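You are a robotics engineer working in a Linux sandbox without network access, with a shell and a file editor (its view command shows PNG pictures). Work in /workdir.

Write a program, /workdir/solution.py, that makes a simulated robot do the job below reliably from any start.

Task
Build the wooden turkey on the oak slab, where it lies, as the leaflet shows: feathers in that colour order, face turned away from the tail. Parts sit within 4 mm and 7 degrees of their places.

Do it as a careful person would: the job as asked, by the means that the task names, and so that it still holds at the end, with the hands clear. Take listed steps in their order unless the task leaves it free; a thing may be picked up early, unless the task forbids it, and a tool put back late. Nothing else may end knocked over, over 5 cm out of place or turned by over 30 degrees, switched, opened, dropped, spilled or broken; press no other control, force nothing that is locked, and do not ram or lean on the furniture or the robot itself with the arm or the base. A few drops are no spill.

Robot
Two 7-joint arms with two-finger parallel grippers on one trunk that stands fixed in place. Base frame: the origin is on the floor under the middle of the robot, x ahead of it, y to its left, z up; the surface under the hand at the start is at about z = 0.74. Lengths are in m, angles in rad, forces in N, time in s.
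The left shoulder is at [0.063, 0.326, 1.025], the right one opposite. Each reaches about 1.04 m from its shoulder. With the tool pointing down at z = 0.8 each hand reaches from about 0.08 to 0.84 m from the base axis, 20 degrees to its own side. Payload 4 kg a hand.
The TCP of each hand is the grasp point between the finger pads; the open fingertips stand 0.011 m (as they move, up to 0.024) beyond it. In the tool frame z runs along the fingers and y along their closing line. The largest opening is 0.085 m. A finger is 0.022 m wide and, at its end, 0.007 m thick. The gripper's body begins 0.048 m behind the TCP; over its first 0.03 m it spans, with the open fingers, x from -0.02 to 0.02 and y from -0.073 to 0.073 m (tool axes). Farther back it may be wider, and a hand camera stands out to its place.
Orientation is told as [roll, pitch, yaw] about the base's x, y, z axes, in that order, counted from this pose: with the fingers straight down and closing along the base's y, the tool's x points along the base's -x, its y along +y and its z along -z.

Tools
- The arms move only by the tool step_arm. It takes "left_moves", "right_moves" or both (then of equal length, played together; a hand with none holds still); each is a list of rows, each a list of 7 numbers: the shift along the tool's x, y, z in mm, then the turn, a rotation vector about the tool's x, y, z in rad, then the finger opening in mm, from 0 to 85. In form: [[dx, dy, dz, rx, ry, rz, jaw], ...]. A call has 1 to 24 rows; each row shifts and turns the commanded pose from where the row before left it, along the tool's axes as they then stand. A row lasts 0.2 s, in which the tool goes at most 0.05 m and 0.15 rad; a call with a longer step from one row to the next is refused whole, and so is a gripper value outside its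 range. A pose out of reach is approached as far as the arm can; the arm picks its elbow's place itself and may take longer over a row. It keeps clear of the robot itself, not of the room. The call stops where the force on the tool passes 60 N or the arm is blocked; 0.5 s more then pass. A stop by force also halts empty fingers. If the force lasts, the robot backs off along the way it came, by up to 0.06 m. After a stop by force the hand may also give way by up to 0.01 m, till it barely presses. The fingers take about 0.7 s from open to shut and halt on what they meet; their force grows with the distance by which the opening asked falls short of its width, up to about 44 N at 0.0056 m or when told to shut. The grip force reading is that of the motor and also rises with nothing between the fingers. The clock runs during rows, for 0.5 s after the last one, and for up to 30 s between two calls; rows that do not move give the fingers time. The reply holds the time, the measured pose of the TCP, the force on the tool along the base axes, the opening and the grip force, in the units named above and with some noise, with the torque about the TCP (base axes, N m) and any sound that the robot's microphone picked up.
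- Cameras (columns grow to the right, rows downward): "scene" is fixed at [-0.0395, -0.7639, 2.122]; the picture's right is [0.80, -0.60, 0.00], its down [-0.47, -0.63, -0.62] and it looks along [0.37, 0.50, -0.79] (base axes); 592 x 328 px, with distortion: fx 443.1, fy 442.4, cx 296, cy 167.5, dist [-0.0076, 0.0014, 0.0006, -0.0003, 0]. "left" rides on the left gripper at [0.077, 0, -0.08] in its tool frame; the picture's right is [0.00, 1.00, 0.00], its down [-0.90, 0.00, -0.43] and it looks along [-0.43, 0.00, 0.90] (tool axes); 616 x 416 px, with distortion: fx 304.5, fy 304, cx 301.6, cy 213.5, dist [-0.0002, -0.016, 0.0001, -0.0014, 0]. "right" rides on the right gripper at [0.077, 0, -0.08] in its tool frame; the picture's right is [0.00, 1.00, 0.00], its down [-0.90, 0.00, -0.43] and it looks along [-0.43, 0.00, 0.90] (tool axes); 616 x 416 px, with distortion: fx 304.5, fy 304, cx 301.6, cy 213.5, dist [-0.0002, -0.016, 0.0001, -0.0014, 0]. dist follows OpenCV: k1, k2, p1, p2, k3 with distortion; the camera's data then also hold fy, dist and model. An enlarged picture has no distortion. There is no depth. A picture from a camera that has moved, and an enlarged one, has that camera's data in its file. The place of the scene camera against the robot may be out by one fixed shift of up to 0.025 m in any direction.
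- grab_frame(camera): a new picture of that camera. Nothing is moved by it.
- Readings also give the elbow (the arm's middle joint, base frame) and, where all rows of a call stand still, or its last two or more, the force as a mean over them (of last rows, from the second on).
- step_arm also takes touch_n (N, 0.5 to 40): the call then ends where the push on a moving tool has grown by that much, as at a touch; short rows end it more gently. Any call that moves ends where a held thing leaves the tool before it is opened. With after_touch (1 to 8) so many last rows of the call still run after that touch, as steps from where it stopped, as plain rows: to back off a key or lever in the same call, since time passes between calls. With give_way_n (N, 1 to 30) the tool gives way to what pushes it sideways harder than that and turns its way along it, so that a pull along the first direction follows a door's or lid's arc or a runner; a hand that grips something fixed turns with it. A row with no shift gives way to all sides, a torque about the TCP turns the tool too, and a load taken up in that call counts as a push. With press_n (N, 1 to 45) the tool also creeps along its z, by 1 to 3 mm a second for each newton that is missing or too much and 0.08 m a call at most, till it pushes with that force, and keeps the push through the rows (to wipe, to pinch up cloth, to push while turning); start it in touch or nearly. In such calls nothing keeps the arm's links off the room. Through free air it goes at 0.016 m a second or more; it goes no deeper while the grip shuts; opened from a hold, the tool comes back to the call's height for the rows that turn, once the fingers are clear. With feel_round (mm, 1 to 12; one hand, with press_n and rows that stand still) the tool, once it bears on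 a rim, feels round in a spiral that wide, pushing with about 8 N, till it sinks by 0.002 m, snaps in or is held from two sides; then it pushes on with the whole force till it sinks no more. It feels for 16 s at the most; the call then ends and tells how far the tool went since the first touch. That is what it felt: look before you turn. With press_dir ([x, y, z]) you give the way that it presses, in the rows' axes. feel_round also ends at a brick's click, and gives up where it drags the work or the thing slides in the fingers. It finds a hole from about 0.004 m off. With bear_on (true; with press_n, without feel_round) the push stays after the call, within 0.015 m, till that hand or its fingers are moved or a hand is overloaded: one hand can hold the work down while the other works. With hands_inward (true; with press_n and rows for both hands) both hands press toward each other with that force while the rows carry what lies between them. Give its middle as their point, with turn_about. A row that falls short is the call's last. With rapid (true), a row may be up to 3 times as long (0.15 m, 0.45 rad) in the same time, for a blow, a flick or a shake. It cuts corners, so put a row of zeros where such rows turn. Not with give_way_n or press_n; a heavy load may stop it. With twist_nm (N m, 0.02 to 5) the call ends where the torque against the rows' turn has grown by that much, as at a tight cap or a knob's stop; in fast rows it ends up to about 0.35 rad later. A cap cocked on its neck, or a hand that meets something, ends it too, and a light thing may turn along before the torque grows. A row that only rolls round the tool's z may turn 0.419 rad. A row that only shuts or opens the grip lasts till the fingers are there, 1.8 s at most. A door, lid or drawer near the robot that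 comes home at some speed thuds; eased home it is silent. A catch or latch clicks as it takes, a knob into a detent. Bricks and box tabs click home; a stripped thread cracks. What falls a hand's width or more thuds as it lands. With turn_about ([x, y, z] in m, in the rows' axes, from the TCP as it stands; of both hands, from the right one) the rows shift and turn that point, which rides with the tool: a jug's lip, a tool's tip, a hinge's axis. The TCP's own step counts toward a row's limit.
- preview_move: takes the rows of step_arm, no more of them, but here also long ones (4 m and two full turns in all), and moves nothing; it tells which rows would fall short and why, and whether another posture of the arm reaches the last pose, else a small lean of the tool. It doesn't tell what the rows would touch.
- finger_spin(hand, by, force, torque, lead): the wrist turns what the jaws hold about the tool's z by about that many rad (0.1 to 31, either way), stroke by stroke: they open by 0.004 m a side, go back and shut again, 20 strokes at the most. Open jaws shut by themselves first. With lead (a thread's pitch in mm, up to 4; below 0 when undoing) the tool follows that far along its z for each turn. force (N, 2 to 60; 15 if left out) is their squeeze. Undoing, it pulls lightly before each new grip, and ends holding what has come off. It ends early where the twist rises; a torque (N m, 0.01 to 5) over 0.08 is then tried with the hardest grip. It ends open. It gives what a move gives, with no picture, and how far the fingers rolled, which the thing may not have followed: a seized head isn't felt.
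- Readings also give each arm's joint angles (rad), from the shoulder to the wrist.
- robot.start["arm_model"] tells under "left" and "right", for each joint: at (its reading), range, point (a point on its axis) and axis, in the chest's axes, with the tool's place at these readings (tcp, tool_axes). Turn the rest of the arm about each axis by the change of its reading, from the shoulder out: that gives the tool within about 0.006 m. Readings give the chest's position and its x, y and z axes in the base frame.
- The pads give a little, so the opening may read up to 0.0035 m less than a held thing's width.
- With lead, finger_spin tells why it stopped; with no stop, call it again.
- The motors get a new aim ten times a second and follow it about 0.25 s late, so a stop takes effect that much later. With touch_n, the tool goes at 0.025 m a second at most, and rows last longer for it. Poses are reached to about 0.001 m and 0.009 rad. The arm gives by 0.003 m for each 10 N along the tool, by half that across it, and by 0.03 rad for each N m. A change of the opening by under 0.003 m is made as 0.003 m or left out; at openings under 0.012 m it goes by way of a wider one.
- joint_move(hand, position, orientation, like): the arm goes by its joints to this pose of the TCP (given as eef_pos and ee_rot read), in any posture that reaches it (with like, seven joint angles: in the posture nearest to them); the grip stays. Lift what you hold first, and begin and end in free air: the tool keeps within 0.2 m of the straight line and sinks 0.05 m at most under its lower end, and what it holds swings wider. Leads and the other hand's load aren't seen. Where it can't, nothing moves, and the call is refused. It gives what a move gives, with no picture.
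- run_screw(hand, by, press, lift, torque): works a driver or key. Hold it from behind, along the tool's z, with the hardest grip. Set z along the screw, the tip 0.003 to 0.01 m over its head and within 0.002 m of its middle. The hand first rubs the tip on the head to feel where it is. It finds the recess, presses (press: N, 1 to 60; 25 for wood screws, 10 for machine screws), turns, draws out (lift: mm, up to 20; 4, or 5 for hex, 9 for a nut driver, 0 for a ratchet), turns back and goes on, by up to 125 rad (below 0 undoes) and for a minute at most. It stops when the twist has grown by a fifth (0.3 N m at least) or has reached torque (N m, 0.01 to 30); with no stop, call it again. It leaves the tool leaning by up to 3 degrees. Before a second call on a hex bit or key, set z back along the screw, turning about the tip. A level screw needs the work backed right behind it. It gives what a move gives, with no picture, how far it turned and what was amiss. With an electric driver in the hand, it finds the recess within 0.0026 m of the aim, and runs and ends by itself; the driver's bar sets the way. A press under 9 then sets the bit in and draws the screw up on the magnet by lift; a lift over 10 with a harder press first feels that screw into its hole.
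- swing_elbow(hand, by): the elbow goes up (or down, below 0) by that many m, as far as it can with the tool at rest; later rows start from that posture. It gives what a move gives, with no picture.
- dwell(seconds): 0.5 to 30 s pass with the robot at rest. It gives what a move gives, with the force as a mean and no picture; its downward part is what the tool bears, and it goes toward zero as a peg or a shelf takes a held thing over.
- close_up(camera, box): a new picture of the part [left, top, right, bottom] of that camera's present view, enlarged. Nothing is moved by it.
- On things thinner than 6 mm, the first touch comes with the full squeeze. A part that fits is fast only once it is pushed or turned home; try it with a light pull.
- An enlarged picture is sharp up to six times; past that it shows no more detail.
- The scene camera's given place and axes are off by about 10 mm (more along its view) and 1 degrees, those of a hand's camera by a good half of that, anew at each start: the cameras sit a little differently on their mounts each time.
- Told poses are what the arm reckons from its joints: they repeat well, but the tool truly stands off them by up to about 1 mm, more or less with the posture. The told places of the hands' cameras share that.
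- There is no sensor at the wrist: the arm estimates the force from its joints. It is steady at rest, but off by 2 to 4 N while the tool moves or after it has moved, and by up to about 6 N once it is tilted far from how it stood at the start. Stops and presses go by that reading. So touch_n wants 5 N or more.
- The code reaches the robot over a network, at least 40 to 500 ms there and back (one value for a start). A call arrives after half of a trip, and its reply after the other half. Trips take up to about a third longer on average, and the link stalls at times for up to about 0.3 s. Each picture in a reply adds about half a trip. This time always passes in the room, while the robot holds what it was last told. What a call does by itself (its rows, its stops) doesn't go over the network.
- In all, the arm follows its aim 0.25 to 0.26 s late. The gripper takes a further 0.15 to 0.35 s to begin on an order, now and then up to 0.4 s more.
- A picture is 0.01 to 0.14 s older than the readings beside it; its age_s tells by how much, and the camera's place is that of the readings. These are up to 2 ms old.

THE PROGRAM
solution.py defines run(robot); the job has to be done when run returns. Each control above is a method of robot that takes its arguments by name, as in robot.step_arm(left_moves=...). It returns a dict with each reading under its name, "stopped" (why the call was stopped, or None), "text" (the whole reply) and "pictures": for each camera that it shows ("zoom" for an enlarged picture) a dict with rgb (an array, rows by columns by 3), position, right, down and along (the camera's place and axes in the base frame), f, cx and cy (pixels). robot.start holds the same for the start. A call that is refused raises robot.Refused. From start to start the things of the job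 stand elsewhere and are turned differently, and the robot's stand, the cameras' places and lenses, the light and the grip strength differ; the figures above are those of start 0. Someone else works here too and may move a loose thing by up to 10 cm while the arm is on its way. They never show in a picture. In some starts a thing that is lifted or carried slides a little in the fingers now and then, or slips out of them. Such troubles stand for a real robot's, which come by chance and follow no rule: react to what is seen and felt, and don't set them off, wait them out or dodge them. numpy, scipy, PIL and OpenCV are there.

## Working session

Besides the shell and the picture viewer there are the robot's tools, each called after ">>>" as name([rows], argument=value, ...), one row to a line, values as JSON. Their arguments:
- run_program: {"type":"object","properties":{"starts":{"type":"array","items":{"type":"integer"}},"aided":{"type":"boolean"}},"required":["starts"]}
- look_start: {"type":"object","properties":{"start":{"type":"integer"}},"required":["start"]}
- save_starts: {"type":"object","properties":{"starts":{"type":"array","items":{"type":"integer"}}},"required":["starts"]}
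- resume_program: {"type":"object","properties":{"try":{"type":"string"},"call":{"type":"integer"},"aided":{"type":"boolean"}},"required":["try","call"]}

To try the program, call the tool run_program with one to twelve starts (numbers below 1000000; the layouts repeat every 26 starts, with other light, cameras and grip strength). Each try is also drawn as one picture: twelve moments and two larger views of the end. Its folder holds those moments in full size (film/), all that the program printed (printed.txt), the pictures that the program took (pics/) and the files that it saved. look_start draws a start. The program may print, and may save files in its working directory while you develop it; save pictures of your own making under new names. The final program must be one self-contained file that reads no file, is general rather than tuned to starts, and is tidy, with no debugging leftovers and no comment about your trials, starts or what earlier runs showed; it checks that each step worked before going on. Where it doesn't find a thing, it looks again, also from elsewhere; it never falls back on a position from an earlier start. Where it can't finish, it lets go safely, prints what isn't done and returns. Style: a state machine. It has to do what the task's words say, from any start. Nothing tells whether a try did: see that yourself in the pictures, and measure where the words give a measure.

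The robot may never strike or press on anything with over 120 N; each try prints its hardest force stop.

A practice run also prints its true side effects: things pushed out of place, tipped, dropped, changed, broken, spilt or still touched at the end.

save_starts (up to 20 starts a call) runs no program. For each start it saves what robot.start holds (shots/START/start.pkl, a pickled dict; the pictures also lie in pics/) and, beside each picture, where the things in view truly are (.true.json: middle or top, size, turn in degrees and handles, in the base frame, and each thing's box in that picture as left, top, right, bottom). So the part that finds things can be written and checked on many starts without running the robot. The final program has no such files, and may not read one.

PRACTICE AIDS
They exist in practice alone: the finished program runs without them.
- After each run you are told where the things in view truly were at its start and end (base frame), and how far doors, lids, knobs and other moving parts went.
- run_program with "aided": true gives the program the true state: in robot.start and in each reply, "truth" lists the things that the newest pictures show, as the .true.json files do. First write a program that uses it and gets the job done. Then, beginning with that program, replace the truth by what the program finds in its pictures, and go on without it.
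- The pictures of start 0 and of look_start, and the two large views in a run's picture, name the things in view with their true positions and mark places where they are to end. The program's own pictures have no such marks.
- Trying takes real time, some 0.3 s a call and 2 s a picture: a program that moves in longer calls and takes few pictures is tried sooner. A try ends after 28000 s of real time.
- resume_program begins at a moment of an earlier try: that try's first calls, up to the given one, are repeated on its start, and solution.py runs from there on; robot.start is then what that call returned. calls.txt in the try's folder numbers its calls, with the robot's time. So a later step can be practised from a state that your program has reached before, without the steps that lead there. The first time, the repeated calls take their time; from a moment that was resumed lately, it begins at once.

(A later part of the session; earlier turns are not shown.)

>>> run_program(starts=[3,5,7,9,10,11,13,14,15,16,18,19], aided=true)

```text
start 3: the program ran to its end; ended at 2270 s after 1035 calls; force stops 0; side effects: none; picture: runs/015_start3/film.png
truly, at the start (base frame, m): tail holder middle [0.75, -0.285, 0.807], turned -90.0 degrees; red feather middle [0.533, 0.265, 0.804], turned -90.0 degrees; orange feather middle [0.653, 0.145, 0.804], turned -90.0 degrees; yellow feather middle [0.533, 0.205, 0.804], turned -90.0 degrees; green feather middle [0.653, 0.265, 0.804], turned -90.0 degrees; yellow feather middle [0.653, 0.325, 0.804], turned -90.0 degrees; orange feather middle [0.533, 0.145, 0.804], turned -90.0 degrees; red feather middle [0.653, 0.205, 0.804], turned -90.0 degrees; turkey body middle [0.694, -0.23, 0.796], turned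 -85.0 degrees; turkey wing middle [0.645, -0.26, 0.789], turned -90.0 degrees; turkey wing middle [0.645, -0.325, 0.789], turned -90.0 degrees; turkey head middle [0.587, -0.278, 0.758], turned -26.0 degrees; turkey hat middle [0.776, -0.006, 0.762], turned 73.0 degrees; wooden pumpkin middle [0.768, -0.075, 0.768], turned -17.0 degrees; oak slab middle [0.59, -0.025, 0.771], turned -90.0 degrees
truly, at the end (base frame, m): tail holder middle [0.631, -0.025, 0.821], turned -90.0 degrees; red feather middle [0.63, -0.109, 0.866], turned -90.0 degrees; orange feather middle [0.631, 0.038, 0.892], turned -90.0 degrees; yellow feather middle [0.633, -0.06, 0.91], turned -90.0 degrees; green feather middle [0.631, -0.025, 0.916], turned -90.0 degrees; yellow feather middle [0.631, 0.01, 0.91], turned -90.0 degrees; orange feather middle [0.632, -0.088, 0.892], turned -90.0 degrees; red feather middle [0.631, 0.059, 0.866], turned -90.0 degrees; turkey body middle [0.569, -0.025, 0.811], turned -89.0 degrees; turkey wing middle [0.568, 0.034, 0.842], turned -89.0 degrees; turkey wing middle [0.569, -0.083, 0.842], turned -89.0 degrees; turkey head middle [0.562, -0.025, 0.882], turned -89.0 degrees; turkey hat middle [0.569, -0.025, 0.927], turned -17.0 degrees; wooden pumpkin middle [0.562, -0.098, 0.8], turned -164.0 degrees
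carry: the body slipped out of the right hand
carry: the body slipped out of the left hand
  refused joint_move it found no way there; nothing moved
  refused joint_move it found no way there; nothing moved
  refused joint_move it found no way there; nothing moved
carry: the left arm refused a move: it found no way there; nothing moved
  refused joint_move it found no way there; nothing moved
  refused joint_move it found no way there; nothing moved
carry: the pumpkin slipped out of the right hand
locate: not found: pumpkin
pick: the pumpkin slipped out of the right hand
aim: the pumpkin and its place are not clearly seen
aim: the hat slipped out of the left hand
seated 14 sim 2270 calls 1035 wall 4522 cpu 1009

start 5: the program ran to its end; ended at 616 s after 283 calls; force stops 0; side effects: tk feather0 is still touched; picture: runs/015_start5/film.png
truly, at the start (base frame, m): tail holder middle [0.75, -0.235, 0.807], turned -90.0 degrees; red feather middle [0.533, 0.315, 0.804], turned -90.0 degrees; orange feather middle [0.653, 0.195, 0.804], turned -90.0 degrees; yellow feather middle [0.533, 0.255, 0.804], turned -90.0 degrees; green feather middle [0.653, 0.315, 0.804], turned -90.0 degrees; yellow feather middle [0.653, 0.375, 0.804], turned -90.0 degrees; orange feather middle [0.533, 0.195, 0.804], turned -90.0 degrees; red feather middle [0.653, 0.255, 0.804], turned -90.0 degrees; turkey body middle [0.363, -0.134, 0.788], turned -97.0 degrees; turkey wing middle [0.645, -0.21, 0.789], turned -90.0 degrees; turkey wing middle [0.645, -0.275, 0.789], turned -90.0 degrees; turkey head middle [0.689, -0.183, 0.762], turned 108.0 degrees; turkey hat middle [0.737, 0.131, 0.762], turned 81.0 degrees; wooden pumpkin middle [0.737, -0.024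, 0.768], turned 29.0 degrees; oak slab middle [0.59, 0.025, 0.771], turned -90.0 degrees; turkey board middle [0.635, 0.025, 0.753], turned -90.0 degrees
truly, at the end (base frame, m): tail holder middle [0.63, 0.037, 0.83], turned -89.0 degrees; red feather middle [0.767, -0.056, 1.005], turned -60.0 degrees; orange feather middle [0.652, 0.195, 0.804], turned -90.0 degrees; yellow feather middle [0.533, 0.255, 0.804], turned -90.0 degrees; green feather middle [0.653, 0.315, 0.804], turned -90.0 degrees; yellow feather middle [0.653, 0.375, 0.804], turned -90.0 degrees; orange feather middle [0.533, 0.195, 0.804], turned -90.0 degrees; red feather middle [0.653, 0.255, 0.804], turned -90.0 degrees; turkey body middle [0.363, -0.134, 0.788], turned -97.0 degrees; turkey wing middle [0.645, -0.21, 0.789], turned -90.0 degrees; turkey wing middle [0.645, -0.275, 0.789], turned -90.0 degrees; turkey head middle [0.689, -0.183, 0.762], turned 108.0 degrees; turkey hat middle [0.737, 0.131, 0.762], turned 81.0 degrees; wooden pumpkin middle [0.737, -0.024, 0.768], turned 29.0 degrees; turkey leaflet middle [0.904, -0.008, 0.873], turned -90.0 degrees; turkey board middle [0.635, 0.025, 0.753], turned -90.0 degrees
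aim: the red feather and its place are not clearly seen
aim: the red feather and its place are not clearly seen
aim: the red feather and its place are not clearly seen
aim: the red feather and its place are not clearly seen
aim: the red feather and its place are not clearly seen
  refused joint_move it found no way there; nothing moved
  refused joint_move it found no way there; nothing moved
  refused joint_move it found no way there; nothing moved
put_down: the left arm refused a move: it found no way there; nothing moved
seated 1 sim 616 calls 283 wall 1490 cpu 255

start 7: the program ran to its end; ended at 1486 s after 677 calls; force stops 0; side effects: none; picture: runs/015_start7/film.png
truly, at the start (base frame, m): tail holder middle [0.75, -0.285, 0.807], turned -90.0 degrees; red feather middle [0.533, 0.265, 0.804], turned -90.0 degrees; orange feather middle [0.653, 0.145, 0.804], turned -90.0 degrees; yellow feather middle [0.533, 0.205, 0.804], turned -90.0 degrees; green feather middle [0.653, 0.265, 0.804], turned -90.0 degrees; yellow feather middle [0.653, 0.325, 0.804], turned -90.0 degrees; orange feather middle [0.533, 0.145, 0.804], turned -90.0 degrees; red feather middle [0.653, 0.205, 0.804], turned -90.0 degrees; turkey body middle [0.569, -0.323, 0.778], turned 7.0 degrees; turkey wing middle [0.645, -0.26, 0.789], turned -90.0 degrees; turkey wing middle [0.645, -0.325, 0.789], turned -90.0 degrees; turkey head middle [0.605, -0.464, 0.75], turned 92.0 degrees; turkey hat middle [0.755, 0.052, 0.762], turned 89.0 degrees; wooden pumpkin middle [0.74, -0.085, 0.768], turned -90.0 degrees; oak slab middle [0.59, -0.025, 0.771], turned -90.0 degrees; turkey board middle [0.635, -0.025, 0.753], turned -90.0 degrees
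truly, at the end (base frame, m): tail holder middle [0.63, -0.024, 0.821], turned -90.0 degrees; red feather middle [0.632, -0.108, 0.866], turned -90.0 degrees; orange feather middle [0.63, 0.04, 0.892], turned -90.0 degrees; yellow feather middle [0.63, -0.058, 0.91], turned -90.0 degrees; green feather middle [0.63, -0.023, 0.916], turned -90.0 degrees; yellow feather middle [0.631, 0.011, 0.91], turned -90.0 degrees; orange feather middle [0.631, -0.087, 0.892], turned -90.0 degrees; red feather middle [0.63, 0.061, 0.866], turned -90.0 degrees; turkey body middle [0.568, -0.023, 0.811], turned -91.0 degrees; turkey wing middle [0.569, 0.036, 0.842], turned 89.0 degrees; turkey wing middle [0.567, -0.082, 0.842], turned -91.0 degrees; turkey head middle [0.56, -0.023, 0.882], turned -91.0 degrees; turkey hat middle [0.566, -0.023, 0.927], turned 69.0 degrees; wooden pumpkin middle [0.562, -0.097, 0.8], turned -85.0 degrees
aim: the tail slipped out of the right hand
  refused joint_move it found no way there; nothing moved
  refused joint_move it found no way there; nothing moved
  refused joint_move it found no way there; nothing moved
carry: the right arm refused a move: it found no way there; nothing moved
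  refused joint_move it found no way there; nothing moved
  refused joint_move it found no way there; nothing moved
aim: the body slipped out of the right hand
aim: the wing slipped out of the left hand
aim: the head slipped out of the left hand
seated 14 sim 1486 calls 677 wall 2744 cpu 404

start 9: the program ran to its end; ended at 1942 s after 836 calls; force stops 0; side effects: none; picture: runs/015_start9/film.png
truly, at the start (base frame, m): tail holder middle [0.75, -0.235, 0.807], turned -90.0 degrees; red feather middle [0.533, 0.315, 0.804], turned -90.0 degrees; orange feather middle [0.653, 0.195, 0.804], turned -90.0 degrees; yellow feather middle [0.533, 0.255, 0.804], turned -90.0 degrees; green feather middle [0.653, 0.315, 0.804], turned -90.0 degrees; yellow feather middle [0.653, 0.375, 0.804], turned -90.0 degrees; orange feather middle [0.533, 0.195, 0.804], turned -90.0 degrees; red feather middle [0.653, 0.255, 0.804], turned -90.0 degrees; turkey body middle [0.352, -0.171, 0.788], turned 106.0 degrees; turkey wing middle [0.645, -0.21, 0.789], turned -90.0 degrees; turkey wing middle [0.645, -0.275, 0.789], turned -90.0 degrees; turkey head middle [0.698, -0.366, 0.757], turned -177.0 degrees; turkey hat middle [0.773, 0.028, 0.762], turned -8.0 degrees; wooden pumpkin middle [0.715, 0.015, 0.768], turned -174.0 degrees; oak slab middle [0.59, 0.025, 0.771], turned -90.0 degrees; turkey board middle [0.635, 0.025, 0.753], turned -90.0 degrees
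truly, at the end (base frame, m): tail holder middle [0.63, 0.025, 0.821], turned -90.0 degrees; red feather middle [0.631, -0.059, 0.866], turned 90.0 degrees; orange feather middle [0.63, 0.088, 0.892], turned -90.0 degrees; yellow feather middle [0.631, -0.01, 0.91], turned -90.0 degrees; green feather middle [0.631, 0.025, 0.916], turned -90.0 degrees; yellow feather middle [0.63, 0.06, 0.91], turned -90.0 degrees; orange feather middle [0.631, -0.038, 0.892], turned 90.0 degrees; red feather middle [0.63, 0.109, 0.866], turned -90.0 degrees; turkey body middle [0.568, 0.025, 0.811], turned 90.0 degrees; turkey wing middle [0.567, 0.084, 0.842], turned -90.0 degrees; turkey wing middle [0.568, -0.034, 0.842], turned -90.0 degrees; turkey head middle [0.561, 0.025, 0.882], turned -90.0 degrees; turkey hat middle [0.568, 0.025, 0.927], turned 8.0 degrees; wooden pumpkin middle [0.563, -0.048, 0.8], turned 155.0 degrees
insert: the red feather does not go in
carry: the orange feather slipped out of the right hand
pick: the fingers shut to 0.0 mm on the orange feather
pick: the fingers shut to 0.0 mm on the orange feather
pick: the fingers shut to 0.0 mm on the orange feather
pick: the fingers shut to 0.0 mm on the orange feather
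aim: the yellow feather and its place are not clearly seen
carry: the body slipped out of the left hand
seated 14 sim 1942 calls 836 wall 3605 cpu 684

start 10: the program ran to its end; ended at 1465 s after 685 calls; force stops 0; side effects: none; picture: runs/015_start10/film.png
truly, at the start (base frame, m): tail holder middle [0.75, -0.235, 0.807], turned -90.0 degrees; red feather middle [0.533, 0.315, 0.804], turned -90.0 degrees; orange feather middle [0.653, 0.195, 0.804], turned -90.0 degrees; yellow feather middle [0.533, 0.255, 0.804], turned -90.0 degrees; green feather middle [0.653, 0.315, 0.804], turned -90.0 degrees; yellow feather middle [0.653, 0.375, 0.804], turned -90.0 degrees; orange feather middle [0.533, 0.195, 0.804], turned -90.0 degrees; red feather middle [0.653, 0.255, 0.804], turned -90.0 degrees; turkey body middle [0.364, -0.12, 0.788], turned -156.0 degrees; turkey wing middle [0.645, -0.21, 0.789], turned -90.0 degrees; turkey wing middle [0.645, -0.275, 0.789], turned -90.0 degrees; turkey head middle [0.835, -0.302, 0.75], turned -5.0 degrees; turkey hat middle [0.748, 0.029, 0.762], turned 24.0 degrees; wooden pumpkin middle [0.735, -0.063, 0.768], turned 56.0 degrees; oak slab middle [0.59, 0.025, 0.771], turned -90.0 degrees; turkey board middle [0.635, 0.025, 0.753], turned -90.0 degrees
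truly, at the end (base frame, m): tail holder middle [0.631, 0.025, 0.821], turned -90.0 degrees; red feather middle [0.631, -0.059, 0.866], turned 90.0 degrees; orange feather middle [0.63, 0.088, 0.892], turned -90.0 degrees; yellow feather middle [0.63, -0.01, 0.91], turned -90.0 degrees; green feather middle [0.63, 0.025, 0.916], turned -90.0 degrees; yellow feather middle [0.631, 0.06, 0.91], turned -90.0 degrees; orange feather middle [0.631, -0.038, 0.892], turned -90.0 degrees; red feather middle [0.63, 0.109, 0.866], turned -90.0 degrees; turkey body middle [0.568, 0.025, 0.811], turned -90.0 degrees; turkey wing middle [0.568, 0.084, 0.842], turned -90.0 degrees; turkey wing middle [0.567, -0.034, 0.842], turned -90.0 degrees; turkey head middle [0.562, 0.025, 0.882], turned -90.0 degrees; turkey hat middle [0.568, 0.025, 0.927], turned 0.0 degrees; wooden pumpkin middle [0.562, -0.048, 0.8], turned 59.0 degrees
carry: the tail slipped out of the right hand
carry: the body slipped out of the left hand
carry: the head slipped out of the left hand
seated 14 sim 1465 calls 685 wall 2708 cpu 415

start 11: the program ran to its end; ended at 1192 s after 617 calls; force stops 0; side effects: none; picture: runs/015_start11/film.png
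truly, at the start (base frame, m): tail holder middle [0.75, -0.235, 0.807], turned -90.0 degrees; red feather middle [0.533, 0.315, 0.804], turned -90.0 degrees; orange feather middle [0.653, 0.195, 0.804], turned -90.0 degrees; yellow feather middle [0.533, 0.255, 0.804], turned -90.0 degrees; green feather middle [0.653, 0.315, 0.804], turned -90.0 degrees; yellow feather middle [0.653, 0.375, 0.804], turned -90.0 degrees; orange feather middle [0.533, 0.195, 0.804], turned -90.0 degrees; red feather middle [0.653, 0.255, 0.804], turned -90.0 degrees; turkey body middle [0.616, -0.151, 0.796], turned -179.0 degrees; turkey wing middle [0.645, -0.21, 0.789], turned -90.0 degrees; turkey wing middle [0.645, -0.275, 0.789], turned -90.0 degrees; turkey head middle [0.631, -0.378, 0.75], turned 93.0 degrees; turkey hat middle [0.733, 0.129, 0.762], turned -141.0 degrees; wooden pumpkin middle [0.776, 0.003, 0.768], turned 92.0 degrees; oak slab middle [0.59, 0.025, 0.771], turned -90.0 degrees; turkey board middle [0.635, 0.025, 0.753], turned -90.0 degrees
truly, at the end (base frame, m): tail holder middle [0.63, 0.025, 0.821], turned -90.0 degrees; red feather middle [0.63, -0.06, 0.866], turned -90.0 degrees; orange feather middle [0.63, 0.088, 0.892], turned -90.0 degrees; yellow feather middle [0.63, -0.01, 0.91], turned -90.0 degrees; green feather middle [0.63, 0.024, 0.916], turned -90.0 degrees; yellow feather middle [0.628, 0.059, 0.91], turned -90.0 degrees; orange feather middle [0.63, -0.039, 0.892], turned -90.0 degrees; red feather middle [0.63, 0.109, 0.866], turned -90.0 degrees; turkey body middle [0.568, 0.025, 0.811], turned 89.0 degrees; turkey wing middle [0.569, 0.084, 0.842], turned -91.0 degrees; turkey wing middle [0.568, -0.033, 0.842], turned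 -91.0 degrees; turkey head middle [0.562, 0.025, 0.882], turned -91.0 degrees; turkey hat middle [0.568, 0.025, 0.927], turned -127.0 degrees; wooden pumpkin middle [0.562, -0.049, 0.8], turned 121.0 degrees
carry: the red feather slipped out of the right hand
carry: the pumpkin slipped out of the right hand
seated 14 sim 1192 calls 617 wall 2513 cpu 398

start 13: the program ran to its end; ended at 1449 s after 688 calls; force stops 0; side effects: none; picture: runs/015_start13/film.png
truly, at the start (base frame, m): tail holder middle [0.75, -0.235, 0.807], turned -90.0 degrees; red feather middle [0.533, 0.315, 0.804], turned -90.0 degrees; orange feather middle [0.653, 0.195, 0.804], turned -90.0 degrees; yellow feather middle [0.533, 0.255, 0.804], turned -90.0 degrees; green feather middle [0.653, 0.315, 0.804], turned -90.0 degrees; yellow feather middle [0.653, 0.375, 0.804], turned -90.0 degrees; orange feather middle [0.533, 0.195, 0.804], turned -90.0 degrees; red feather middle [0.653, 0.255, 0.804], turned -90.0 degrees; turkey body middle [0.301, -0.104, 0.788], turned 107.0 degrees; turkey wing middle [0.645, -0.21, 0.789], turned -90.0 degrees; turkey wing middle [0.645, -0.275, 0.789], turned -90.0 degrees; turkey head middle [0.684, -0.212, 0.762], turned 117.0 degrees; turkey hat middle [0.721, 0.054, 0.762], turned 101.0 degrees; wooden pumpkin middle [0.744, -0.077, 0.768], turned 152.0 degrees; oak slab middle [0.59, 0.025, 0.771], turned -90.0 degrees; turkey board middle [0.635, 0.025, 0.753], turned -90.0 degrees
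truly, at the end (base frame, m): tail holder middle [0.63, 0.025, 0.821], turned -90.0 degrees; red feather middle [0.631, -0.06, 0.866], turned 90.0 degrees; orange feather middle [0.63, 0.088, 0.892], turned -90.0 degrees; yellow feather middle [0.631, -0.01, 0.91], turned -90.0 degrees; green feather middle [0.632, 0.025, 0.916], turned -90.0 degrees; yellow feather middle [0.631, 0.059, 0.91], turned -90.0 degrees; orange feather middle [0.63, -0.039, 0.892], turned -90.0 degrees; red feather middle [0.63, 0.109, 0.866], turned -90.0 degrees; turkey body middle [0.568, 0.025, 0.811], turned -90.0 degrees; turkey wing middle [0.567, 0.083, 0.842], turned 90.0 degrees; turkey wing middle [0.568, -0.034, 0.842], turned -90.0 degrees; turkey head middle [0.561, 0.025, 0.882], turned -90.0 degrees; turkey hat middle [0.568, 0.024, 0.927], turned 91.0 degrees; wooden pumpkin middle [0.562, -0.049, 0.8], turned 164.0 degrees
carry: the red feather slipped out of the left hand
carry: the wing slipped out of the left hand
pick: the wing slipped out of the left hand
pick: the fingers shut to 0.0 mm on the wing
seated 14 sim 1449 calls 688 wall 2952 cpu 514

start 14: the program ran to its end; ended at 2305 s after 826 calls; force stops 0; side effects: none; picture: runs/015_start14/film.png
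truly, at the start (base frame, m): tail holder middle [0.75, -0.285, 0.807], turned -90.0 degrees; red feather middle [0.533, 0.265, 0.804], turned -90.0 degrees; orange feather middle [0.653, 0.145, 0.804], turned -90.0 degrees; yellow feather middle [0.533, 0.205, 0.804], turned -90.0 degrees; green feather middle [0.653, 0.265, 0.804], turned -90.0 degrees; yellow feather middle [0.653, 0.325, 0.804], turned -90.0 degrees; orange feather middle [0.533, 0.145, 0.804], turned -90.0 degrees; red feather middle [0.653, 0.205, 0.804], turned -90.0 degrees; turkey body middle [0.416, -0.172, 0.788], turned -1.0 degrees; turkey wing middle [0.645, -0.26, 0.789], turned -90.0 degrees; turkey wing middle [0.645, -0.325, 0.789], turned -90.0 degrees; turkey head middle [0.55, -0.444, 0.754], turned -109.0 degrees; turkey hat middle [0.771, 0.071, 0.762], turned 42.0 degrees; wooden pumpkin middle [0.734, -0.105, 0.768], turned 59.0 degrees; oak slab middle [0.59, -0.025, 0.771], turned -90.0 degrees; turkey board middle [0.635, -0.025, 0.753], turned -90.0 degrees
truly, at the end (base frame, m): tail holder middle [0.63, -0.025, 0.821], turned -90.0 degrees; red feather middle [0.63, -0.11, 0.866], turned 90.0 degrees; orange feather middle [0.63, 0.038, 0.892], turned -90.0 degrees; yellow feather middle [0.631, -0.06, 0.91], turned -90.0 degrees; green feather middle [0.632, -0.026, 0.916], turned -90.0 degrees; yellow feather middle [0.628, 0.009, 0.91], turned -90.0 degrees; orange feather middle [0.63, -0.089, 0.892], turned -90.0 degrees; red feather middle [0.63, 0.059, 0.866], turned -90.0 degrees; turkey body middle [0.568, -0.025, 0.811], turned 90.0 degrees; turkey wing middle [0.568, 0.034, 0.842], turned -90.0 degrees; turkey wing middle [0.568, -0.084, 0.842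], turned -90.0 degrees; turkey head middle [0.561, -0.025, 0.882], turned -90.0 degrees; turkey hat middle [0.771, 0.071, 0.762], turned 42.0 degrees; wooden pumpkin middle [0.562, -0.099, 0.8], turned 34.0 degrees
carry: the yellow feather slipped out of the left hand
carry: the body slipped out of the right hand
carry: the head slipped out of the right hand
aim: the head slipped out of the left hand
locate: not found: head
locate: not found: head
locate: no place to look from
locate: not found: head
seated 12 sim 2304 calls 826 wall 3910 cpu 892

start 15: the program ran to its end; ended at 2151 s after 900 calls; force stops 0; side effects: none; picture: runs/015_start15/film.png
truly, at the start (base frame, m): tail holder middle [0.75, -0.235, 0.807], turned -90.0 degrees; red feather middle [0.533, 0.315, 0.804], turned -90.0 degrees; orange feather middle [0.653, 0.195, 0.804], turned -90.0 degrees; yellow feather middle [0.533, 0.255, 0.804], turned -90.0 degrees; green feather middle [0.653, 0.315, 0.804], turned -90.0 degrees; yellow feather middle [0.653, 0.375, 0.804], turned -90.0 degrees; orange feather middle [0.533, 0.195, 0.804], turned -90.0 degrees; red feather middle [0.653, 0.255, 0.804], turned -90.0 degrees; turkey body middle [0.368, -0.141, 0.788], turned -61.0 degrees; turkey wing middle [0.645, -0.21, 0.789], turned -90.0 degrees; turkey wing middle [0.645, -0.275, 0.789], turned -90.0 degrees; turkey head middle [0.874, -0.231, 0.75], turned -78.0 degrees; turkey hat middle [0.741, 0.128, 0.762], turned 116.0 degrees; wooden pumpkin middle [0.749, -0.076, 0.768], turned -164.0 degrees; oak slab middle [0.59, 0.025, 0.771], turned -90.0 degrees; turkey board middle [0.635, 0.025, 0.753], turned -90.0 degrees
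truly, at the end (base frame, m): tail holder middle [0.63, 0.024, 0.821], turned -89.0 degrees; red feather middle [0.631, -0.06, 0.866], turned 91.0 degrees; orange feather middle [0.63, 0.087, 0.892], turned -89.0 degrees; yellow feather middle [0.63, -0.011, 0.91], turned -89.0 degrees; green feather middle [0.63, 0.024, 0.916], turned -89.0 degrees; yellow feather middle [0.63, 0.059, 0.91], turned -89.0 degrees; orange feather middle [0.631, -0.039, 0.892], turned -89.0 degrees; red feather middle [0.629, 0.108, 0.866], turned -89.0 degrees; turkey body middle [0.568, 0.023, 0.811], turned -90.0 degrees; turkey wing middle [0.568, 0.082, 0.842], turned -90.0 degrees; turkey wing middle [0.569, -0.035, 0.842], turned -90.0 degrees; turkey head middle [0.562, 0.023, 0.882], turned -90.0 degrees; turkey hat middle [0.568, 0.023, 0.927], turned 97.0 degrees; wooden pumpkin middle [0.562, -0.05, 0.8], turned -178.0 degrees; oak slab middle [0.59, 0.024, 0.771], turned -90.0 degrees; turkey board middle [0.635, 0.025, 0.753], turned -90.0 degrees
aim: the yellow feather slipped out of the left hand
aim: the orange feather slipped out of the left hand
pick: the fingers shut to 5.9 mm on the orange feather
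carry: the body slipped out of the left hand
  refused joint_move it found no way there; nothing moved
  refused joint_move it found no way there; nothing moved
aim: the head slipped out of the left hand
aim: the hat slipped out of the left hand
locate: not found: hat
pick: no way to bring the hat to its place
pick: no way to bring the hat to its place
pick: no way to bring the hat to its place
pick: no way to bring the hat to its place
seated 13 sim 2150 calls 900 wall 3860 cpu 785

start 16: the program ran to its end; ended at 1054 s after 561 calls; force stops 0; side effects: none; picture: runs/015_start16/film.png
truly, at the start (base frame, m): tail holder middle [0.75, -0.235, 0.807], turned -90.0 degrees; red feather middle [0.533, 0.315, 0.804], turned -90.0 degrees; orange feather middle [0.653, 0.195, 0.804], turned -90.0 degrees; yellow feather middle [0.533, 0.255, 0.804], turned -90.0 degrees; green feather middle [0.653, 0.315, 0.804], turned -90.0 degrees; yellow feather middle [0.653, 0.375, 0.804], turned -90.0 degrees; orange feather middle [0.533, 0.195, 0.804], turned -90.0 degrees; red feather middle [0.653, 0.255, 0.804], turned -90.0 degrees; turkey body middle [0.405, -0.149, 0.788], turned 18.0 degrees; turkey wing middle [0.645, -0.21, 0.789], turned -90.0 degrees; turkey wing middle [0.645, -0.275, 0.789], turned -90.0 degrees; turkey head middle [0.6, -0.269, 0.758], turned -15.0 degrees; turkey hat middle [0.74, 0.085, 0.762], turned -90.0 degrees; wooden pumpkin middle [0.757, 0.002, 0.768], turned -45.0 degrees; oak slab middle [0.59, 0.025, 0.771], turned -90.0 degrees; turkey board middle [0.635, 0.025, 0.753], turned -90.0 degrees
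truly, at the end (base frame, m): tail holder middle [0.63, 0.025, 0.821], turned -90.0 degrees; red feather middle [0.629, -0.06, 0.866], turned 90.0 degrees; orange feather middle [0.63, 0.088, 0.892], turned -90.0 degrees; yellow feather middle [0.63, -0.01, 0.91], turned -90.0 degrees; green feather middle [0.63, 0.025, 0.916], turned -90.0 degrees; yellow feather middle [0.63, 0.059, 0.91], turned -90.0 degrees; orange feather middle [0.632, -0.039, 0.892], turned -90.0 degrees; red feather middle [0.63, 0.109, 0.866], turned -90.0 degrees; turkey body middle [0.568, 0.025, 0.811], turned 90.0 degrees; turkey wing middle [0.567, 0.084, 0.842], turned -90.0 degrees; turkey wing middle [0.568, -0.033, 0.842], turned -90.0 degrees; turkey head middle [0.56, 0.025, 0.882], turned -90.0 degrees; turkey hat middle [0.565, 0.026, 0.927], turned -121.0 degrees; wooden pumpkin middle [0.562, -0.05, 0.8], turned -44.0 degrees
aim: the body slipped out of the right hand
seated 14 sim 1054 calls 561 wall 2201 cpu 338

start 18: the program ran to its end; ended at 1983 s after 1021 calls; force stops 0; side effects: none; picture: runs/015_start18/film.png
truly, at the start (base frame, m): tail holder middle [0.75, -0.185, 0.807], turned -90.0 degrees; red feather middle [0.533, 0.365, 0.804], turned -90.0 degrees; orange feather middle [0.653, 0.245, 0.804], turned -90.0 degrees; yellow feather middle [0.533, 0.305, 0.804], turned -90.0 degrees; green feather middle [0.653, 0.365, 0.804], turned -90.0 degrees; yellow feather middle [0.653, 0.425, 0.804], turned -90.0 degrees; orange feather middle [0.533, 0.245, 0.804], turned -90.0 degrees; red feather middle [0.653, 0.305, 0.804], turned -90.0 degrees; turkey body middle [0.708, -0.348, 0.788], turned -75.0 degrees; turkey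 wing middle [0.645, -0.16, 0.789], turned -90.0 degrees; turkey wing middle [0.645, -0.225, 0.789], turned -90.0 degrees; turkey head middle [0.735, -0.056, 0.758], turned -170.0 degrees; turkey hat middle [0.771, 0.12, 0.762], turned -104.0 degrees; wooden pumpkin middle [0.708, 0.021, 0.768], turned 2.0 degrees; oak slab middle [0.59, 0.075, 0.771], turned -90.0 degrees; turkey board middle [0.635, 0.075, 0.753], turned -90.0 degrees
truly, at the end (base frame, m): tail holder middle [0.664, 0.069, 0.83], turned 81.0 degrees; red feather middle [0.646, -0.014, 0.874], turned 89.0 degrees; orange feather middle [0.667, 0.132, 0.901], turned -103.0 degrees; yellow feather middle [0.654, 0.035, 0.918], turned -97.0 degrees; green feather middle [0.656, 0.069, 0.924], turned -99.0 degrees; yellow feather middle [0.665, 0.103, 0.918], turned -101.0 degrees; orange feather middle [0.647, 0.007, 0.9], turned -95.0 degrees; red feather middle [0.672, 0.153, 0.875], turned -106.0 degrees; turkey body middle [0.604, 0.079, 0.815], turned 81.0 degrees; turkey wing middle [0.61, 0.137, 0.847], turned -109.0 degrees; turkey wing middle [0.592, 0.021, 0.845], turned -89.0 degrees; turkey head middle [0.591, 0.08, 0.885], turned -99.0 degrees; turkey hat middle [0.593, 0.079, 0.931], turned -117.0 degrees; wooden pumpkin middle [0.587, 0.007, 0.803], turned -16.0 degrees
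aim: the tail slipped out of the right hand
pick: the fingers shut to 0.0 mm on the head
carry: the head slipped out of the left hand
pick: the left arm stopped: stopped in row 6 (left hand): the arm was blocked (hand on something outside); the commanded pose is now the measured one
aim: the hat slipped out of the left hand
not done: the tail
not done: the red feather
not done: the orange feather
not done: the yellow feather
not done: the green feather
not done: the red feather
not done: the pumpkin
not done: the wing
seated 6 sim 1983 calls 1021 wall 3847 cpu 791

start 19: the program ran to its end; ended at 1222 s after 866 calls; force stops 0; side effects: none; picture: runs/015_start19/film.png
truly, at the start (base frame, m): tail holder middle [0.75, -0.235, 0.807], turned -90.0 degrees; red feather middle [0.533, 0.315, 0.804], turned -90.0 degrees; orange feather middle [0.653, 0.195, 0.804], turned -90.0 degrees; yellow feather middle [0.533, 0.255, 0.804], turned -90.0 degrees; green feather middle [0.653, 0.315, 0.804], turned -90.0 degrees; yellow feather middle [0.653, 0.375, 0.804], turned -90.0 degrees; orange feather middle [0.533, 0.195, 0.804], turned -90.0 degrees; red feather middle [0.653, 0.255, 0.804], turned -90.0 degrees; turkey body middle [0.606, -0.143, 0.796], turned 168.0 degrees; turkey wing middle [0.645, -0.21, 0.789], turned -90.0 degrees; turkey wing middle [0.645, -0.275, 0.789], turned -90.0 degrees; turkey head middle [0.677, -0.362, 0.757], turned -167.0 degrees; turkey hat middle [0.728, 0.099, 0.762], turned -166.0 degrees; wooden pumpkin middle [0.769, -0.028, 0.768], turned 62.0 degrees; oak slab middle [0.59, 0.025, 0.771], turned -90.0 degrees; turkey board middle [0.635, 0.025, 0.753], turned -90.0 degrees
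truly, at the end (base frame, m): tail holder middle [0.63, 0.026, 0.821], turned -89.0 degrees; red feather middle [0.633, -0.058, 0.866], turned 90.0 degrees; orange feather middle [0.63, 0.09, 0.892], turned -89.0 degrees; yellow feather middle [0.631, -0.008, 0.91], turned -89.0 degrees; green feather middle [0.63, 0.026, 0.916], turned -89.0 degrees; yellow feather middle [0.63, 0.061, 0.91], turned -89.0 degrees; orange feather middle [0.631, -0.037, 0.892], turned -89.0 degrees; red feather middle [0.663, 0.137, 0.757], turned 42.0 degrees; turkey body middle [0.606, -0.142, 0.796], turned 168.0 degrees; turkey wing middle [0.645, -0.209, 0.789], turned -90.0 degrees; turkey wing middle [0.645, -0.274, 0.789], turned -90.0 degrees; turkey head middle [0.678, -0.362, 0.757], turned -167.0 degrees; turkey hat middle [0.728, 0.1, 0.762], turned -166.0 degrees; wooden pumpkin middle [0.742, -0.025, 0.768], turned 79.0 degrees; oak slab middle [0.59, 0.026, 0.771], turned -90.0 degrees; turkey board middle [0.635, 0.026, 0.753], turned -90.0 degrees
aim: the tail and its place are not clearly seen
insert: the red feather does not go in
insert: the red feather does not go in
insert: the red feather does not go in
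insert: the red feather does not go in
pick: the orange feather is not where it was
aim: the orange feather slipped out of the left hand
pick: the fingers shut to 0.0 mm on the orange feather
aim: the red feather slipped out of the left hand
pick: no way to bring the red feather to its place
pick: no way to bring the red feather to its place
pick: no way to bring the red feather to its place
pick: no way to bring the red feather to its place
pick: no way to bring the red feather to its place
seated 7 sim 1222 calls 866 wall 2511 cpu 349
```

```bash
cd /workdir && ls && wc -l src/*.py && cat build.sh && ls runs | tail -30
```

```text
__pycache__
build.sh
dev
mont.py
pics
py
runs
shots
solution.py
src
src_old
start0
tab.py
v
    20 src/00_head.py
   327 src/10_geom.py
   215 src/20_kit.py
   207 src/30_vision.py
   116 src/40_arm.py
   424 src/50_world.py
   182 src/60_rig.py
   214 src/70_find.py
   577 src/80_machine.py
  2282 total
#!/bin/bash
# build.sh [dev files...]
cd /workdir; cat src/*.py > solution.py
for f in "$@"; do cat dev/$f.py >> solution.py; done
python3 -m py_compile solution.py && wc -l solution.py
011_start4
011_start5
012_start11
012_start7
012_start8
012_start9
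013_start1
013_start12
013_start4
013_start8
014_start26
014_start27
014_start28
014_start32
014_start4
014_start43
014_start48
014_start8
015_start10
015_start11
015_start13
015_start14
015_start15
015_start16
015_start18
015_start19
015_start3
015_start5
015_start7
015_start9
```

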